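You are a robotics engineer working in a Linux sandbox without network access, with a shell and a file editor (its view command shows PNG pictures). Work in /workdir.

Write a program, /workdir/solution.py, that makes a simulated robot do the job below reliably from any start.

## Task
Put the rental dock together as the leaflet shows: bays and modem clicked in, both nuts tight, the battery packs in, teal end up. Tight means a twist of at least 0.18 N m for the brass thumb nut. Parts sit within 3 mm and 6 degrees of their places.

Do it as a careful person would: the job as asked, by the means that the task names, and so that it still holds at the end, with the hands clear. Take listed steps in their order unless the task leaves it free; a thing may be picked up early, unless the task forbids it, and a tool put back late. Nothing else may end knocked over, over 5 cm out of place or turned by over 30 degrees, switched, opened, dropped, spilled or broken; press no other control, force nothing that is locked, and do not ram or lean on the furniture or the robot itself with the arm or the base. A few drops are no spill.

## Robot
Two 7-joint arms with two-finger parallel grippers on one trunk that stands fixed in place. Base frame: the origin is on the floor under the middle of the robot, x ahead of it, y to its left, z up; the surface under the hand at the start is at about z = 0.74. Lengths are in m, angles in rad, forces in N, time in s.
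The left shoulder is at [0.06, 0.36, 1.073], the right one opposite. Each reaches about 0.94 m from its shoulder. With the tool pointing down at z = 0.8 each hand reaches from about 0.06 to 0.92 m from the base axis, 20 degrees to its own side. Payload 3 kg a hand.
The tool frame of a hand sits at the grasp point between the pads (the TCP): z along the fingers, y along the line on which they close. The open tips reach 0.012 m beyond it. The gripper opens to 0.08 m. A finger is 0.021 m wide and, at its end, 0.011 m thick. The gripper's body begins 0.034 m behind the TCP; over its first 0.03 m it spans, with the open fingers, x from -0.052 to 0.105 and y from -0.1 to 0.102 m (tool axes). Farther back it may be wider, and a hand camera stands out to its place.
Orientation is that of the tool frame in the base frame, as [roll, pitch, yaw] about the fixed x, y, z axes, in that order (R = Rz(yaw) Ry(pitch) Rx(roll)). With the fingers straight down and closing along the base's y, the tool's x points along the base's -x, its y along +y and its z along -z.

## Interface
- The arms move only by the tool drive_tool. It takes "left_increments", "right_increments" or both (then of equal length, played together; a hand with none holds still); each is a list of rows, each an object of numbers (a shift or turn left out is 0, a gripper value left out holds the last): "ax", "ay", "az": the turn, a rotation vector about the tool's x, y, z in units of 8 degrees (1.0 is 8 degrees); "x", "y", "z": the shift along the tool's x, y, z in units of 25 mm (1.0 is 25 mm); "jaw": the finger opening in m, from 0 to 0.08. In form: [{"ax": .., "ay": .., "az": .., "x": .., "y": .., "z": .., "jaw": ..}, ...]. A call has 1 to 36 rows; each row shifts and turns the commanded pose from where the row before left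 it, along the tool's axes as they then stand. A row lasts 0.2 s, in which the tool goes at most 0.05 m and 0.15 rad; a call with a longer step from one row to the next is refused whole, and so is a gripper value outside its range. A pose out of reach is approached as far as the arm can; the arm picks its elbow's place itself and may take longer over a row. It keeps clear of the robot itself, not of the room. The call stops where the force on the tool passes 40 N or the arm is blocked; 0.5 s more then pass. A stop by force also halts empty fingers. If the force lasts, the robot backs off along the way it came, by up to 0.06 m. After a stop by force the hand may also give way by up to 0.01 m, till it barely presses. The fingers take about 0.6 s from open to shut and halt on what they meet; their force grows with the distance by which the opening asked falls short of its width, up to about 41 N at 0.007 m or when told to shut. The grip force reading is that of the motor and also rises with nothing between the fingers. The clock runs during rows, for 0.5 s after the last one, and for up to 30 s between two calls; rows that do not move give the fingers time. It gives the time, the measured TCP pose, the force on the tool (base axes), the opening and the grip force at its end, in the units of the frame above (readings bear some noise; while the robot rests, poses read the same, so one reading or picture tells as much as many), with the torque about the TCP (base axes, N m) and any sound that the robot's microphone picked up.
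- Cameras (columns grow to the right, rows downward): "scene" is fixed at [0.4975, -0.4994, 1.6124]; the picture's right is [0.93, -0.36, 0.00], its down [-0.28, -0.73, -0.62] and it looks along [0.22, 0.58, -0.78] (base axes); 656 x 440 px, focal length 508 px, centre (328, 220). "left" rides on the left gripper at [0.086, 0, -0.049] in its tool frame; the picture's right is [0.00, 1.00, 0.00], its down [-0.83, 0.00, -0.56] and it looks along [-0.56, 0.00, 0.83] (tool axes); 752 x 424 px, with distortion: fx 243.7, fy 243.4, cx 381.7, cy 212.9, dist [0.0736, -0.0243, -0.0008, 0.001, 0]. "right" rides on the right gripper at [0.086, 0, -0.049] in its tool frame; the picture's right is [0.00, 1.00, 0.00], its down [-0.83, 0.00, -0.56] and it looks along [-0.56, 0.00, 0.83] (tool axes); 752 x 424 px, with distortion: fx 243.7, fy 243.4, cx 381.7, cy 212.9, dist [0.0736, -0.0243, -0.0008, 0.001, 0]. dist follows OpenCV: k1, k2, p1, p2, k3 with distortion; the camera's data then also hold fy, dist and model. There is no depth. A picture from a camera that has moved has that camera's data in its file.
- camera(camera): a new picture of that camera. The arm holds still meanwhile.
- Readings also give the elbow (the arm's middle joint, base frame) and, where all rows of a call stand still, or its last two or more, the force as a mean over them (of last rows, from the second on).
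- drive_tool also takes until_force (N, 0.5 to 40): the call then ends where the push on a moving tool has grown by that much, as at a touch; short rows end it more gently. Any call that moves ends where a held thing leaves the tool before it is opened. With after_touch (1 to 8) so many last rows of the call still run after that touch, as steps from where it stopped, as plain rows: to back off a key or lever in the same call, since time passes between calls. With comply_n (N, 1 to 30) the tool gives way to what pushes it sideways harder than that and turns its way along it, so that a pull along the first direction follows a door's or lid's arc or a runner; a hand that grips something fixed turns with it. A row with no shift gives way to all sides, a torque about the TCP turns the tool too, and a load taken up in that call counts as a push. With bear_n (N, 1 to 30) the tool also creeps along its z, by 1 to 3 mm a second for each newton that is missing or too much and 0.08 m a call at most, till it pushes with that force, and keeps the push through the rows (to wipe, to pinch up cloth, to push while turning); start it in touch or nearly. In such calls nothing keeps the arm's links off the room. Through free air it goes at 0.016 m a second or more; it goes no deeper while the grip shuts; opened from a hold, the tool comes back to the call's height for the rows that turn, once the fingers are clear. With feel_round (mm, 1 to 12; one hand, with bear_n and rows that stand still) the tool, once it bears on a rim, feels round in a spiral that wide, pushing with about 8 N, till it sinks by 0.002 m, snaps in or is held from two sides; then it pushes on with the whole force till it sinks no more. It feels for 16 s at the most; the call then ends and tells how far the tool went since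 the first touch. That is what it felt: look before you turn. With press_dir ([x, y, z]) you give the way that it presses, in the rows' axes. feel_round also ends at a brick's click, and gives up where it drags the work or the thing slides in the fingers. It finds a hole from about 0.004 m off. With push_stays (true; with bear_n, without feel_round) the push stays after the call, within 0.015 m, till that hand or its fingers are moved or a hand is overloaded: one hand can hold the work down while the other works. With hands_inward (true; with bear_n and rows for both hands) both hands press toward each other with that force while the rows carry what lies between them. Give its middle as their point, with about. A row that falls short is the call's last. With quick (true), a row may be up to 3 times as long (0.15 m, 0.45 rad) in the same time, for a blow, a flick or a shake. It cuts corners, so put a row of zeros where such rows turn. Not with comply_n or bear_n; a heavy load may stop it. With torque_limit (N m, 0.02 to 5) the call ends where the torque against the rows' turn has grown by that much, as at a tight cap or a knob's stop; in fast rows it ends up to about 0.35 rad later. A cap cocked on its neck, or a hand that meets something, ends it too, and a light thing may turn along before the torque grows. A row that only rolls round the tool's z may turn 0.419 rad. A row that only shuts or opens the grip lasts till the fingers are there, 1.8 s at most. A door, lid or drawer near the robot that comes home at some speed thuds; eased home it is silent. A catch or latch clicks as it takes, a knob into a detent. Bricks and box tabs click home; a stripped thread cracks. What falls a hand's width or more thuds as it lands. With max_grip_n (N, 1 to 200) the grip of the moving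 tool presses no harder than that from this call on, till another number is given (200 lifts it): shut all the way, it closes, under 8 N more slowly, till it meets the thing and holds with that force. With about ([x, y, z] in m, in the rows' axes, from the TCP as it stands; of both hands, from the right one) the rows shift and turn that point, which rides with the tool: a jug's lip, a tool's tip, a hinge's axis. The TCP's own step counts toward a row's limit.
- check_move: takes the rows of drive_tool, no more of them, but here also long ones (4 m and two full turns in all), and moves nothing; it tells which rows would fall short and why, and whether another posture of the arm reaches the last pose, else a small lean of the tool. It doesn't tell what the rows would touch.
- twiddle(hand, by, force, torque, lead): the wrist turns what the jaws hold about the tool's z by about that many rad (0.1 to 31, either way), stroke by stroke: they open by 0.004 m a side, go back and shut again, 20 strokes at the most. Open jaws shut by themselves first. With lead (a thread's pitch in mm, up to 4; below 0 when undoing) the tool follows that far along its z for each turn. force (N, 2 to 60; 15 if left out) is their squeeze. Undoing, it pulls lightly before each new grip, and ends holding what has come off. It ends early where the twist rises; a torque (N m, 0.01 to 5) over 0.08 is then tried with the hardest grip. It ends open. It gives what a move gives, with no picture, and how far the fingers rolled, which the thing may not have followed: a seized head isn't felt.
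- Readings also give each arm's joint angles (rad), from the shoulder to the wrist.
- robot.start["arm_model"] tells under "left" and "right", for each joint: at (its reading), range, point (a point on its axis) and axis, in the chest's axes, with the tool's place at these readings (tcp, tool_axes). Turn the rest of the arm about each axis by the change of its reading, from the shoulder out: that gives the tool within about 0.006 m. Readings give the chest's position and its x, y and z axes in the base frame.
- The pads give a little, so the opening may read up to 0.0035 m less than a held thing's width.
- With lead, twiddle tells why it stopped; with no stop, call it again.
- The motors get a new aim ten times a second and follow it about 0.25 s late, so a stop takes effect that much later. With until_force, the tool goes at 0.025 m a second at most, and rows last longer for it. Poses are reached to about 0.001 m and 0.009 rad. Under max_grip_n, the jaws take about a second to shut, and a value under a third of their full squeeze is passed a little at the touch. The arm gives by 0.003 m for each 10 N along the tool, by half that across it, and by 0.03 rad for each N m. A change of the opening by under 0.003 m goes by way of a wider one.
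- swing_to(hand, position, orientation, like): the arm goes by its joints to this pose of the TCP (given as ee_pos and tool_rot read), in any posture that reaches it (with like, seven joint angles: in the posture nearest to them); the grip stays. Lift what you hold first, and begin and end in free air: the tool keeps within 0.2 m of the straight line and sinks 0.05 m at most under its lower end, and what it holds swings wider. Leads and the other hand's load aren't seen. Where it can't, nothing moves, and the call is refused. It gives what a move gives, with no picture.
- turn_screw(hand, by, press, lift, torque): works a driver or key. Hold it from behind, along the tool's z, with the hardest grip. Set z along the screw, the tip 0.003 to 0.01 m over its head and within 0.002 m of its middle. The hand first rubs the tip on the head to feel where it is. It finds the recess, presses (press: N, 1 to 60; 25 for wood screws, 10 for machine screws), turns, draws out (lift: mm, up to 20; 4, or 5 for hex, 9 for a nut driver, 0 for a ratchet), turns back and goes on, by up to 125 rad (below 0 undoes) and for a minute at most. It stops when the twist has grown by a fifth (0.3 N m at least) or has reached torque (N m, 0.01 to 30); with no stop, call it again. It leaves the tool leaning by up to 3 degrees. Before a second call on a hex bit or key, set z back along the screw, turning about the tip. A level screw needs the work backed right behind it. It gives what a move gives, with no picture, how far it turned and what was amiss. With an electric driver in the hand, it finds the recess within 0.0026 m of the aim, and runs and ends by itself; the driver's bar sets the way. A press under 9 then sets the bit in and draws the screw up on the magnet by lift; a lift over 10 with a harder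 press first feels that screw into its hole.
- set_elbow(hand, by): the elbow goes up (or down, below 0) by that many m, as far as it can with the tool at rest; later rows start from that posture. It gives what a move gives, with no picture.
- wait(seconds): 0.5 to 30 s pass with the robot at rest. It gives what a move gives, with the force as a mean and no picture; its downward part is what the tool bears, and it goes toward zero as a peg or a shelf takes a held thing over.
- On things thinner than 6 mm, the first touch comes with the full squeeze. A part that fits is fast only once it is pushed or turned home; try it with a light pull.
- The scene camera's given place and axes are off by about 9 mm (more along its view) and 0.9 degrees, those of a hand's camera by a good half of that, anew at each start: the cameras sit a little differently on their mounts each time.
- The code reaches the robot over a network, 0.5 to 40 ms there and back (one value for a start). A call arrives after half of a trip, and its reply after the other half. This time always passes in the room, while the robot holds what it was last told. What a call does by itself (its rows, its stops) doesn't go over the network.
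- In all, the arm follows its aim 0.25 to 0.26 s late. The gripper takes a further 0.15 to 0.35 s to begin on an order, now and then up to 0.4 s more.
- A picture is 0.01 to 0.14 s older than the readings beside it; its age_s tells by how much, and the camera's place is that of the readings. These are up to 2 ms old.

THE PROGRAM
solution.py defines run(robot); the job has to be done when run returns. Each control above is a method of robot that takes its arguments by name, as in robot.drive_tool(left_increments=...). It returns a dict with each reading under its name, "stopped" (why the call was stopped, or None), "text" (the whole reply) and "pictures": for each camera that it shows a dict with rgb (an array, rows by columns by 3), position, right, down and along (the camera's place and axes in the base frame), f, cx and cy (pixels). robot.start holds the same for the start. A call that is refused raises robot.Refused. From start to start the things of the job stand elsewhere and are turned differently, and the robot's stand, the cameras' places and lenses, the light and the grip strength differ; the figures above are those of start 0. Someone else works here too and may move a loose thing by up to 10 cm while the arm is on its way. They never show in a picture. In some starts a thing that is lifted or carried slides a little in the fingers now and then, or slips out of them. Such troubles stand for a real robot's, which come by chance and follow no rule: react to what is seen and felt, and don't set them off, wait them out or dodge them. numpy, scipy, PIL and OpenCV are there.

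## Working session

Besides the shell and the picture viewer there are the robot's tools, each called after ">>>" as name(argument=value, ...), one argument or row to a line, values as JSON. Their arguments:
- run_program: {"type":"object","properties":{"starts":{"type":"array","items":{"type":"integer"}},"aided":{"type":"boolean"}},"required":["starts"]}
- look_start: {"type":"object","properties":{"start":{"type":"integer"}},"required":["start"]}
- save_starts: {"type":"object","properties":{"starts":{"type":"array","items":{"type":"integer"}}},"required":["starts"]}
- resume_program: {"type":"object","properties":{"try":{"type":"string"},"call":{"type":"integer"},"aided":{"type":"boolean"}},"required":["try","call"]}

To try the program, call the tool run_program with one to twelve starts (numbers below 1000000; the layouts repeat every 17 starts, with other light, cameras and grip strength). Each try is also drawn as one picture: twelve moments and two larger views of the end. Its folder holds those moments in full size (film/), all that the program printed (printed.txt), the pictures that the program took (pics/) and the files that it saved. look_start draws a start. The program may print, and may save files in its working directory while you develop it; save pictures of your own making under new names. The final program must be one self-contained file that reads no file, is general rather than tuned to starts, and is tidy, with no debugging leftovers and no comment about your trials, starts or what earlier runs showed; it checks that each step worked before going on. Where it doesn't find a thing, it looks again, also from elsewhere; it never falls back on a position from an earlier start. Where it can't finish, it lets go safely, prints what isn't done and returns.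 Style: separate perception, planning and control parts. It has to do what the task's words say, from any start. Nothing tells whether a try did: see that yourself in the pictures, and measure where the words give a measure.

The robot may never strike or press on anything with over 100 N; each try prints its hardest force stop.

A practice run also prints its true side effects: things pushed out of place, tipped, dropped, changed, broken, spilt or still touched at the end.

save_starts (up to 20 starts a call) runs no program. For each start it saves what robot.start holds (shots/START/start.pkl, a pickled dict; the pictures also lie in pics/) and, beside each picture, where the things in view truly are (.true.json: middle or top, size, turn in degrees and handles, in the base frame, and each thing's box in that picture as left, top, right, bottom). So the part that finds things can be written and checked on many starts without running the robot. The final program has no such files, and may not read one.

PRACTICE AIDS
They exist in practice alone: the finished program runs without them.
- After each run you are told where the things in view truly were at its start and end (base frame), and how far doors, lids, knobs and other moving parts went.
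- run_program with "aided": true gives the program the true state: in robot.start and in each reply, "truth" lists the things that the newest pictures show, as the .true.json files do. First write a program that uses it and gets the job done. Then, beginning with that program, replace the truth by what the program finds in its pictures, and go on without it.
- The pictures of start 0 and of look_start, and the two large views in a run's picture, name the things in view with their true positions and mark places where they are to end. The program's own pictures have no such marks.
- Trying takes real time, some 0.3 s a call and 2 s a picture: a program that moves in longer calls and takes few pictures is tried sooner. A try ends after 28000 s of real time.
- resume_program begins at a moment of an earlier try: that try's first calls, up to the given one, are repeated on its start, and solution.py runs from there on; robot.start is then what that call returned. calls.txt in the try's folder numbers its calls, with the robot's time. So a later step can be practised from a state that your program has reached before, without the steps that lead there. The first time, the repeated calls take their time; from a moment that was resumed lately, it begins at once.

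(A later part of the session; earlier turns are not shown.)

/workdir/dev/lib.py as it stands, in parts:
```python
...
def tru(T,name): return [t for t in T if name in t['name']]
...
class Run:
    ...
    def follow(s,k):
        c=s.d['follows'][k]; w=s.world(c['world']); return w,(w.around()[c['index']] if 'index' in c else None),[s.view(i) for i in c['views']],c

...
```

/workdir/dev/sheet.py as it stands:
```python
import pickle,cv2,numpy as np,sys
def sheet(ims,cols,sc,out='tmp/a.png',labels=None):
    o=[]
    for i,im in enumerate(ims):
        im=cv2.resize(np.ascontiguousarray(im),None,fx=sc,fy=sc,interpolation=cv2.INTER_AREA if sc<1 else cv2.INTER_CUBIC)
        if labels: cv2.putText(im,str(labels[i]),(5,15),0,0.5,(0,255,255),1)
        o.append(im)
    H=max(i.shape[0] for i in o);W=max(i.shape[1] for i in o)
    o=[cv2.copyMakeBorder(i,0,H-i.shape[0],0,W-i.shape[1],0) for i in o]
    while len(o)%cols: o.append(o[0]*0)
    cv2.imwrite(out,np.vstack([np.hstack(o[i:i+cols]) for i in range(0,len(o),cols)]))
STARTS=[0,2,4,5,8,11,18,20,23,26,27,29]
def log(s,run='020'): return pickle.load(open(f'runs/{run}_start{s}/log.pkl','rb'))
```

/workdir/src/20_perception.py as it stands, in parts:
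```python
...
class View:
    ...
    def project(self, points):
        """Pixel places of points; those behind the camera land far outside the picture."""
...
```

>>> resume_program(
  try="030_start65",
  call=750,
  aided=true,
)

```text
start 65: the program ran to its end; ended at 1107 s after 6 calls; force stops 0; side effects: none; picture: runs/031_start65/film.png
truly, at the start (base frame, m): dock cover middle [0.861, -0.029, 0.771], turned -85.0 degrees; rent sign middle [0.815, -0.3, 0.803], turned -90.0 degrees; slim battery pack middle [0.625, -0.22, 0.808], turned -90.0 degrees; slim battery pack middle [0.625, -0.275, 0.808], turned -90.0 degrees; slim battery pack middle [0.625, -0.33, 0.808], turned -90.0 degrees; charging bay middle [0.537, 0.14, 0.773], turned -174.0 degrees; charging bay middle [0.644, 0.19, 0.773], turned -132.0 degrees; charging bay middle [0.696, 0.303, 0.773], turned 135.0 degrees; modem plug middle [0.756, 0.237, 0.763], turned -90.0 degrees; brass thumb nut middle [0.533, 0.209, 0.756], turned 147.0 degrees; brass thumb nut middle [0.851, 0.234, 0.756], turned 54.0 degrees; rental dock case middle [0.65, -0.04, 0.783], turned -90.0 degrees; rental dock board middle [0.735, -0.04, 0.758], turned -90.0 degrees
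truly, at the end (base frame, m): dock cover middle [0.736, -0.079, 0.792], turned -94.0 degrees; rent sign middle [0.815, -0.299, 0.803], turned -90.0 degrees; slim battery pack middle [0.625, -0.22, 0.808], turned -90.0 degrees; slim battery pack middle [0.625, -0.275, 0.808], turned -90.0 degrees; slim battery pack middle [0.625, -0.33, 0.808], turned -90.0 degrees; charging bay middle [0.624, 0.037, 0.789], turned -95.0 degrees; charging bay middle [0.62, -0.004, 0.786], turned -95.0 degrees; charging bay middle [0.656, 0.079, 0.79], turned 107.0 degrees; modem plug middle [0.68, 0.008, 0.767], turned 157.0 degrees; brass thumb nut middle [0.58, 0.148, 0.756], turned 152.0 degrees; brass thumb nut middle [0.855, 0.23, 0.756], turned 54.0 degrees; rental dock case middle [0.635, -0.005, 0.783], turned -95.0 degrees; rental dock board middle [0.735, -0.04, 0.758], turned -90.0 degrees
start [0.6143, 0.2089, 0.8019] [-3.068, -0.759, -0.056] q [1.037, 0.826, -0.71, 2.405, -0.047, -0.578, -2.447] elbow [0.2473, 0.1529, 1.2414] F [-1.1, -0.1, 0.4] []
left hand would fall short: row 1 (row 1: joint 6 at its end (1 is at the shoulder); short by 0.02 m and 0.0 rad; another posture of the arm reaches the last pose)
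feel [0.6145, 0.2083, 0.7969] [-3.058, -0.756, -0.063] q [1.054, 0.85, -0.728, 2.396, -0.066, -0.574, -2.414] elbow [0.247, 0.1464, 1.233] F [0.8, -0.7, 0.3] ['left hand out of reach, approached as far as the arm can: row 4 (row 4: joint 6 at its end (1 is at the shoulder); short by 0.004 m and 0.0 rad)', "left joints allow a turn about the tool's z of: [1.222, -4.887]"]
miss [ 0.0002 -0.0006  0.02  ]
plain [0.6144, 0.2083, 0.7939] [-3.058, -0.756, -0.063] q [1.051, 0.86, -0.724, 2.393, -0.063, -0.579, -2.41] elbow [0.2452, 0.1455, 1.2347] F [-0.5, 0.2, 0.4] ['left hand out of reach, approached as far as the arm can: row 1 (row 1: joint 6 at its end (1 is at the shoulder); short by 0.016 m and 0.017 rad)', "left joints allow a turn about the tool's z of: [1.222, -4.887]"]
miss [ 1.0e-04 -6.0e-04  1.7e-02]
elbow up [0.6148, 0.2082, 0.7939] [-3.06, -0.751, -0.056] q [0.998, 0.824, -0.653, 2.391, 0.024, -0.567, -2.524] elbow [0.2514, 0.1527, 1.2433] F [0.5, -0.3, 0.3] ['left hand out of reach, approached as far as the arm can: row 1']
feel [0.6147, 0.2092, 0.7922] [-3.06, -0.751, -0.056] q [0.995, 0.829, -0.651, 2.389, 0.023, -0.572, -2.52] elbow [0.2541, 0.154, 1.2381] F [1.2, -0.5, -1.2] ['left hand out of reach, approached as far as the arm can: row 2 (row 2: joint 6 at its end (1 is at the shoulder); short by 0.003 m and 0.0 rad)', "left joints allow a turn about the tool's z of: [1.396, -4.887]"]
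miss [0.0004 0.0003 0.0153]
```

```bash
cd /workdir && export OMP_NUM_THREADS=1 OPENBLAS_NUM_THREADS=1 && cat tmp/s2.txt; cat > tmp/t.py <<'E'
exec(open('dev/lib.py').read())
ims=[]
for name,k in (('030_start67',33),('030_start64',42)):
    R=Run(name); V=R.follow(k)[2]; c=tru(V[0].truth,'plug')[0]['centre']
    for v in V:
        im=cv2.resize((255*(np.clip(v.rgb,0,255)/255)**0.8).astype(np.uint8)[...,::-1],None,fx=2.5,fy=2.5,interpolation=cv2.INTER_CUBIC); p=v.project(np.array(c))*2.5
        ims.append(cv2.getRectSubPix(im,(500,420),(round(p[0])+.5,round(p[1])+.5))[::-1,::-1])
sheet(ims,3,1)
E
python tmp/t.py
```

```text
163
57 135 3v 9s BAD ['sign e4 t1 s0.80'] left []
57 199 10v 11s  [] left [('pack', 98, 6)]
57 201 16v 15s  [] left [('pack', 98, 6)]
57 295 3v 12s BAD ['pack e6 t8 s0.67'] left [('pack', 0, 3), ('pack', 99, 3)]
57 297 10v 18s  [] left [('pack', 99, 6)]
58 27 3v 4s  [] left [('bay', 72, 3)]
60 0 15v 47s  [] left [('bay', 0, 6), ('bay', 0, 6)]
60 30 3v 3s  [] left [('bay', 0, 3)]
60 248 10v 24s  [] left [('pack', 6, 6)]
60 250 16v 31s  [] left [('pack', 6, 6)]
63 1 15v 47s  [] left [('bay', 0, 6)]
63 31 3v 5s BAD ['bay e345 t43 s0.57'] left []
64 1 15v 53s  [] left [('bay', 0, 6)]
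64 19 3v 4s  [] left [('bay', 0, 3)]
65 1 15v 44s  [] left [('bay', 0, 6), ('bay', 0, 6)]
65 31 3v 4s  [] left [('bay', 56, 3)]
66 1 15v 46s  [] left [('bay', 0, 6)]
67 58 3v 7s  [] left [('modem', 90, 3)]
67 81 3v 3s BAD ['nut e5 t112 s0.87'] left []
mean time 10.555048886983673
```

View /workdir/tmp/a.png

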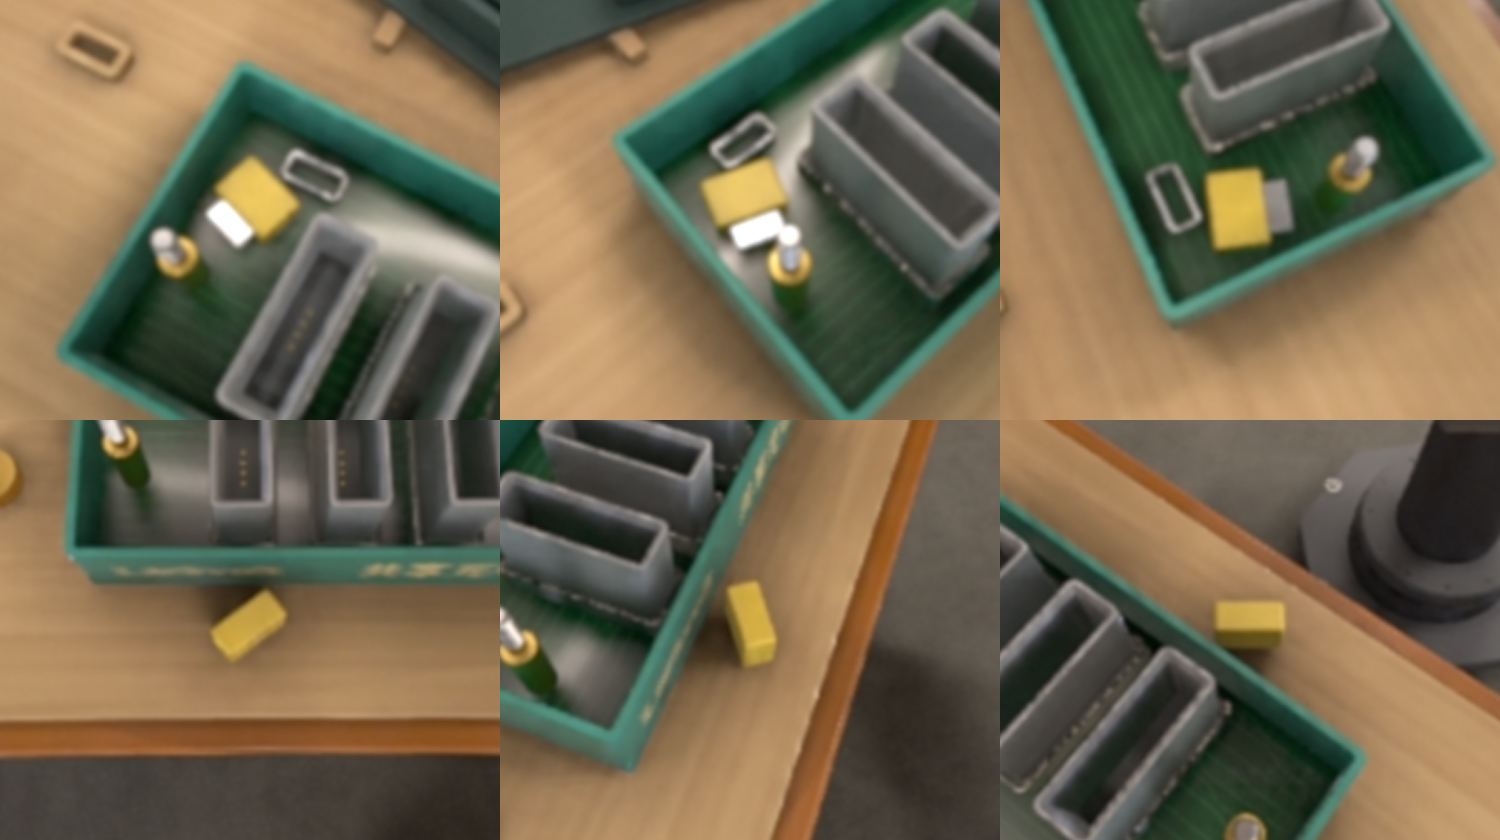

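```bash
cd /workdir && wc -l src/*.py && cat src/00_geometry.py src/10_kit.py
```

```text
   80 src/00_geometry.py
  213 src/10_kit.py
  691 src/20_perception.py
  349 src/30_planning.py
  198 src/40_control.py
  407 src/50_job.py
 1938 total
"""Puts the power bank rental dock together.

The file has five parts: geometry, the kit's drawings, perception, planning and control.
The job itself, which ties them together, stands at the end.
"""
from collections import namedtuple
from contextlib import contextmanager
from functools import lru_cache
from itertools import groupby, product

import cv2
import numpy as np
from scipy.ndimage import gaussian_filter
from scipy.spatial.transform import Rotation

# ======================================================================================
# Geometry: poses are 4 x 4 matrices, lengths are in metres, angles in radians.
# ======================================================================================

MM = 0.001
X, Y, Z = np.eye(3)


def shift(vector):
    pose = np.eye(4)
    pose[:3, 3] = vector
    return pose


def turn(rotation_vector):
    pose = np.eye(4)
    pose[:3, :3] = cv2.Rodrigues(np.asarray(rotation_vector, float))[0]
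    return pose


def inverse(pose):
    result = np.eye(4)
    result[:3, :3] = pose[:3, :3].T
    result[:3, 3] = -pose[:3, 3] @ pose[:3, :3]
    return result


def apply(pose, points):
    return np.asarray(points) @ pose[:3, :3].T + pose[:3, 3]


def nudge(step):
    """The pose of a small step given as shift and rotation vector."""
    return shift(step[:3]) @ turn(step[3:])


def raised(pose, height):
    return shift(Z * height) @ pose


def rotation_between(first, second):
    """Rotation vector, in the first pose's axes, that turns it into the second."""
    return Rotation.from_matrix(first[:3, :3].T @ second[:3, :3]).as_rotvec()


def unit(vectors):
    return vectors / np.sqrt(dot(vectors, vectors) + 1e-24)[..., None]


def dot(first, second):
    return np.einsum("...i,...i->...", first, second)


def wrap(angle, period=2 * np.pi):
    return (angle + period / 2) % period - period / 2


def heading(pose):
    return np.arctan2(pose[1, 0], pose[0, 0])


def tilt(pose):
    return np.arccos(np.clip(pose[2, 2], -1, 1))


# ======================================================================================
# The kit's drawings, in millimetres. A shape's origin is the middle of its underside and
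# its axes are those of the finished dock: x to the back, y to the left, z up.
# ======================================================================================

COLOURS = {
    "room": (75, 70, 64), "wood": (178, 134, 88), "table": (135, 77, 36),
    "teal": (48, 122, 103), "circuit": (43, 78, 47), "steel": (150, 146, 138),
    "grey": (140, 133, 128), "yellow": (230, 180, 52), "brass": (148, 109, 38), "knurl": (157, 118, 41),
    "green": (52, 66, 62), "black": (30, 29, 27), "card": (228, 192, 121),
    "shade": (40, 39, 38), "bore": (85, 58, 20), "plug": (100, 85, 70), "hand": (1, 1, 1),
}
MATERIALS = list(COLOURS)
SHEEN = {"black": 0.02, "teal": 0.04, "brass": 0.03, "knurl": 0.025, "steel": 0.1, "circuit": 0.04, "plug": 0.1,
         "shade": 0.015, "yellow": 0.04, "green": 0.01, "bore": 0.03}

Solid = namedtuple("Solid", "material low high round")
Edges = namedtuple("Edges", "point along first second radius solid")


def box(material, middle, size, bottom, top, round_=False):
    middle, half = np.array(middle, float), np.array(size, float) / 2
    return [Solid(MATERIALS.index(material), np.r_[middle - half, bottom] * MM,
                  np.r_[middle + half, top] * MM, round_)]


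def cylinder(material, middle, diameter, bottom, top):
    return box(material, middle, (diameter, diameter), bottom, top, True)


def tube(material, middle, size, wall, bottom, top):
    (x, y), (length, width) = middle, size
    return [solid for side in (-0.5, 0.5) for solid in
            box(material, (x + side * (length - wall), y), (wall, width), bottom, top)
            + box(material, (x, y + side * (width - wall)), (length, wall), bottom, top)]


def box_edges(solid, spacing, radii):
    """Points along a box's rounded edges, each with the normals of its two faces. Print has sharp edges."""
    middle, half = (solid.low + solid.high) / 2, (solid.high - solid.low) / 2
    axes, radii = np.eye(3), radii * (half[1] > 0.2 * MM)
    for a, sign_b, sign_c in product(range(3), (-1, 1), (-1, 1)):
        span, radius = half[a] - 2.5 * MM, radii[a]
        first, second = sign_b * axes[a - 1], sign_c * axes[a - 2]
        if span > 0.6 * MM:
            for place in np.linspace(-span, span, 2 + int(2 * span / spacing)):
                yield (middle + (first + second) * (half - radius) + place * axes[a],
                       axes[a], first, second, radius)


def cylinder_edges(solid, spacing, radii):
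    """Points on a cylinder's rims, and on its axis for the outline of its side."""
    middle, half = (solid.low + solid.high) / 2, (solid.high - solid.low) / 2
    for angle in np.linspace(0, 2 * np.pi, max(10, int(7 * half[0] / spacing)), endpoint=False):
        out = np.array([np.cos(angle), np.sin(angle), 0])
        for face in (Z, -Z):
            yield middle + (out + face) * (half - radii[0]), np.cross(Z, out), out, face, radii[0]
    span = half[2] - 2.5 * MM
    if span > 0.6 * MM:
        for place, along in product(np.linspace(-span, span, 2 + int(2 * span / spacing)), (Z, -Z)):
            yield middle + place * Z, along, 0 * Z, 0 * Z, half[0]


class Shape:
    """A union of boxes and upright cylinders, with sample points along its edges.

    rounding is the radius of the edges, or three of them for those along x, y and z."""

    def __init__(self, solids, spacing=3.0, rounding=0.3):
        self.materials, self.lows, self.highs, self.rounds = map(np.array, zip(*solids))
        self.low, self.high = self.lows.min(0), self.highs.max(0)
        self.middle, self.size = (self.low + self.high) / 2, self.high - self.low
        samples = [(*edge, index) for index, solid in enumerate(solids) for edge in
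                   (cylinder_edges if solid.round else box_edges)(solid, spacing * MM, np.ones(3) * rounding * MM)]
        self.edges = edges = Edges(*map(np.array, zip(*samples)))
        self.corners = edges.point + edges.radius[:, None] * (edges.first + edges.second)


def surface(shape, spacing):
    """Points all over the faces of a shape's solids."""
    points = []
    for low, high, round_ in zip(shape.lows, shape.highs, shape.rounds):
        grid = np.array(list(product(*(np.linspace(a, b, 2 + int((b - a) / spacing)) for a, b in zip(low, high)))))
        grid = grid[((grid == low) | (grid == high)).any(1)]
        if round_:
            outward = (grid - (low + high) / 2) * (1, 1, 0)
            grid += unit(outward) * abs(outward).max(1, keepdims=True) - outward
        points.extend(grid)
    return np.array(points)


class Part(Shape):
    """A part of the kit. Its hull, of one colour class, is what the search looks for;
    half_turn says that it is the same when turned by 180 degrees about its z."""

    def __init__(self, name, solids, hull, spacing, rounding, half_turn=True):
        super().__init__(solids, spacing, rounding)
        self.name, self.half_turn = name, half_turn
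        self.skin = surface(self, 1.5 * spacing * MM)
        self.hull = Shape(hull, max(hull[0].high - hull[0].low) / MM / 4, 0)
        self.round = hull[0].round


class Thing:
    """A shape at a pose in the robot's base frame."""

    def __init__(self, shape, pose):
        self.shape, self.pose = shape, pose

    @property
    def middle(self):
        return apply(self.pose, self.shape.middle)

    @property
    def points(self):
        return apply(self.pose, self.shape.corners)

    @property
    def bottom(self):
        return self.points[:, 2].min()


def at(place, height=0):
    return shift(np.r_[place, height] * MM)


ORIGIN = (0, 0)
BAY_PLACES = [(-15, 45), (-15, 0), (-15, -45)]
STUD_PLACES = [(-15, 95), (-15, -95)]
MODEM_PLACE, SIGN_PLACE = (44, 70), (48.1, 0)
FLOOR, RIM, SOCKET_TOP, MODEM_SOCKET_TOP, STUD_TOP = 12, 46, 23, 20.5, 71
PLATE, HOLDER_TOP, BAY_FLOOR = 6, 26, 8

CASE = Part(
    "case",
    tube("teal", ORIGIN, (130, 230.1), 3.6, 0, RIM) + box("circuit", ORIGIN, (122, 221.7), 1, FLOOR)
    + [wall for place in BAY_PLACES for wall in tube("steel", place, (77.2, 30.5), 2.5, FLOOR, SOCKET_TOP)]
    + tube("steel", MODEM_PLACE, (12.7, 26.5), 1.8, FLOOR, MODEM_SOCKET_TOP)
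    + [solid for place in STUD_PLACES for solid in
       cylinder("brass", place, 13.7, FLOOR, RIM - 0.4) + cylinder("steel", place, 7.5, RIM - 0.4, STUD_TOP - 1.3)],
    box("teal", ORIGIN, (130, 230), 0, RIM), 5, (0, 0, 3.2), half_turn=False)
COVER = Part(
    "cover",
    box("green", (-58.2, 0), (13.8, 230.5), 0, PLATE) + box("green", (43.2, 0), (43.8, 230.5), 0, PLATE)
    + [solid for side in (-1, 1) for solid in
       box("green", (0, side * 22.5), (130.2, 19.3), 0, PLATE)
       + box("green", (0, side * 86.55), (130.2, 57.4), 0, PLATE)]
    + [hole for place in STUD_PLACES for hole in cylinder("black", place, 9.9, PLATE - 1, PLATE + 0.05)]
    + tube("green", SIGN_PLACE, (18, 71), 5, PLATE, HOLDER_TOP)
    + box("black", SIGN_PLACE, (8, 61), PLATE, PLATE + 1),
    box("green", ORIGIN, (130, 230), 0, PLATE), 5, 0.3, half_turn=False)
BAY = Part("bay", tube("grey", ORIGIN, (70.2, 23.3), 1.65, 0, 50) + box("grey", ORIGIN, (68, 21), 0, 2)
           + box("shade", ORIGIN, (64, 16.3), 47.2, 47.3), box("grey", ORIGIN, (70, 23), 0, 50), 2.5, (0.1, 0.1, 2.6))
MODEM = Part("modem", box("yellow", ORIGIN, (14, 30), 10, 31) + box("plug", ORIGIN, (6, 20.3), 0, 10),
             box("yellow", ORIGIN, (14, 30), 10, 31), 1.5, 1.3)
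NUT = Part("nut", cylinder("knurl", ORIGIN, 26.2, 5, 16) + cylinder("brass", ORIGIN, 26.1, 4.95, 16.05)
           + cylinder("brass", ORIGIN, 16.3, 0, 5) + cylinder("bore", ORIGIN, 8.5, -0.05, 16.1),
           cylinder("brass", ORIGIN, 26, 5, 16), 1.5, 0.15)
SIGN_PRINT = [("teal", y, 6.6, 70.7, 83.2) for y in (-14.35, -6.15, 2.05, 10.25)] + [
    ("green", -19.9, 2.5, 93.2, 104.4), ("green", 16.9, 2.4, 93.2, 102.4), ("green", 16.9, 9.9, 102.4, 104.4)]
SIGN = Part("sign", box("card", ORIGIN, (3.1, 56), 0, 110)
            + [mark for face, (ink, y, width, bottom, top) in product((-1, 1), SIGN_PRINT)
               for mark in box(ink, (face, face * y), (1.2, width), bottom, top)],
            box("card", ORIGIN, (3.1, 56), 0, 110), 3, 0.1)
PACK = Part("pack", box("black", ORIGIN, (61.6, 14.9), 0, 119.6) + box("teal", ORIGIN, (61.1, 14.2), 119.6, 120)
            + [label for side in (-1, 1) for label in box("teal", (0, side * 7.45), (52, 0.1), 73, 114.9)],
            box("black", ORIGIN, (62, 15), 0, 120), 3, (0.5, 0.5, 3))
KIT = {CASE: 1, COVER: 1, PACK: 3, SIGN: 1, BAY: 3, MODEM: 1, NUT: 2}

# The work board with its rails and stands, on its table; the origin is the case's place on it.
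BOARD_AREA = np.array([[-125, -380], [295, 380]]) * MM
BOARD = Shape(
    box("wood", (85, 0), (420, 760), -8, 0) + box("table", (250, 0), (780, 818), -30, -8)
    + box("wood", (170, 75), (120, 10), 0, 10) + box("wood", (170, -75), (120, 10), 0, 10)
    + tube("wood", (55, 190), (18, 32), 4, 0, 8) + tube("wood", (165, -260), (15, 67), 5, 0, 25)
    + [wall for y in (-180, -235, -290) for wall in tube("wood", (-25, y), (74, 27), 3.5, 0, 28)], 8)
UPRIGHT, ON_BACK, ON_SIDE = np.eye(4), turn(Y * np.pi / 2), turn(X * np.pi / 2)
STANCES = {BAY: [UPRIGHT, ON_SIDE], MODEM: [UPRIGHT, ON_BACK], NUT: [UPRIGHT, ON_BACK], COVER: [UPRIGHT],
           SIGN: [ON_BACK], PACK: [ON_SIDE]}
STANDS = {PACK: [at((-25, y)) for y in (-180, -235, -290)], SIGN: [at((165, -260))]}
LEAFLET = Shape([stair for k in range(10) for stair in box("card", (410 + 11 * k, 0), (200, 800), 0, 30 * k + 30)], 50)
BOARD_LEVEL, BOARD_THICKNESS, RAIL_HEIGHT = 0.748, 8 * MM, 10 * MM

# The leaflet's steps. A part goes to a place in the case, or in the part of the step that
# is its host. It meets the first rim at the height entry above that place and is past
# all rims below the height inside; push seats it.
Step = namedtuple("Step", "name part host place entry inside push")
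STEPS = (
    [Step(f"bay {n}", BAY, None, at(place, FLOOR), (SOCKET_TOP - FLOOR) * MM, 9 * MM, 25)
     for n, place in enumerate(BAY_PLACES, 1)]
    + [Step("modem", MODEM, None, at(MODEM_PLACE, FLOOR), (MODEM_SOCKET_TOP - FLOOR) * MM, 7 * MM, 25),
       Step("cover", COVER, None, at(ORIGIN, RIM), (STUD_TOP - RIM) * MM, 3 * MM, 0)]
    + [Step(f"nut {n}", NUT, None, at(place, RIM + PLATE), (STUD_TOP - RIM - PLATE) * MM, 11 * MM, 0)
       for n, place in enumerate(STUD_PLACES, 1)]
    + [Step("sign", SIGN, "cover", at(SIGN_PLACE, PLATE), (HOLDER_TOP - PLATE) * MM, 4 * MM, 0)]
    + [Step(f"pack {n}", PACK, f"bay {n}", at(ORIGIN, BAY_FLOOR), (50 - BAY_FLOOR) * MM, 4 * MM, 0) for n in (2, 1, 3)])
THREAD_LEAD, THREAD_LENGTH = 1.25 * MM / (2 * np.pi), 7.5 * MM

# The gripper in its tool frame: boxes and balls for its body, a finger's thickness from root to tip.
HAND = Shape(box("hand", ORIGIN, (64, 204), -125, -33) + box("hand", ORIGIN, (92, 50), -125, -44)
             + box("hand", (7, 0), (122, 94), -125, -48)
             + box("hand", (89, 0), (42, 32), -110, -49) + box("hand", ORIGIN, (120, 120), -280, -125), 100)
HAND_BALLS, BALL_RADIUS = np.array([(0, y, -74) for y in (-57, -25, 25, 57)]) * MM, 50 * MM
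FINGER_PROFILE = [(27, -40, -13), (24, -13, -9), (19, -9, -4), (15.5, -4, 1), (13.5, 1, 6), (12, 6, 12)]
WIDEST = 0.08


def finger_shape(opening, margin=0):
    """Both fingers, oversize by a margin in millimetres on all but their inner faces."""
    inner = opening / MM / 2
    return Shape([solid for side in (-1, 1) for thickness, back, front in FINGER_PROFILE for solid in
                  box("hand", (0, side * (inner + thickness / 2 + margin)),
                      (21 + 2 * margin, thickness + 2 * margin), back, front + margin)], 100)
```

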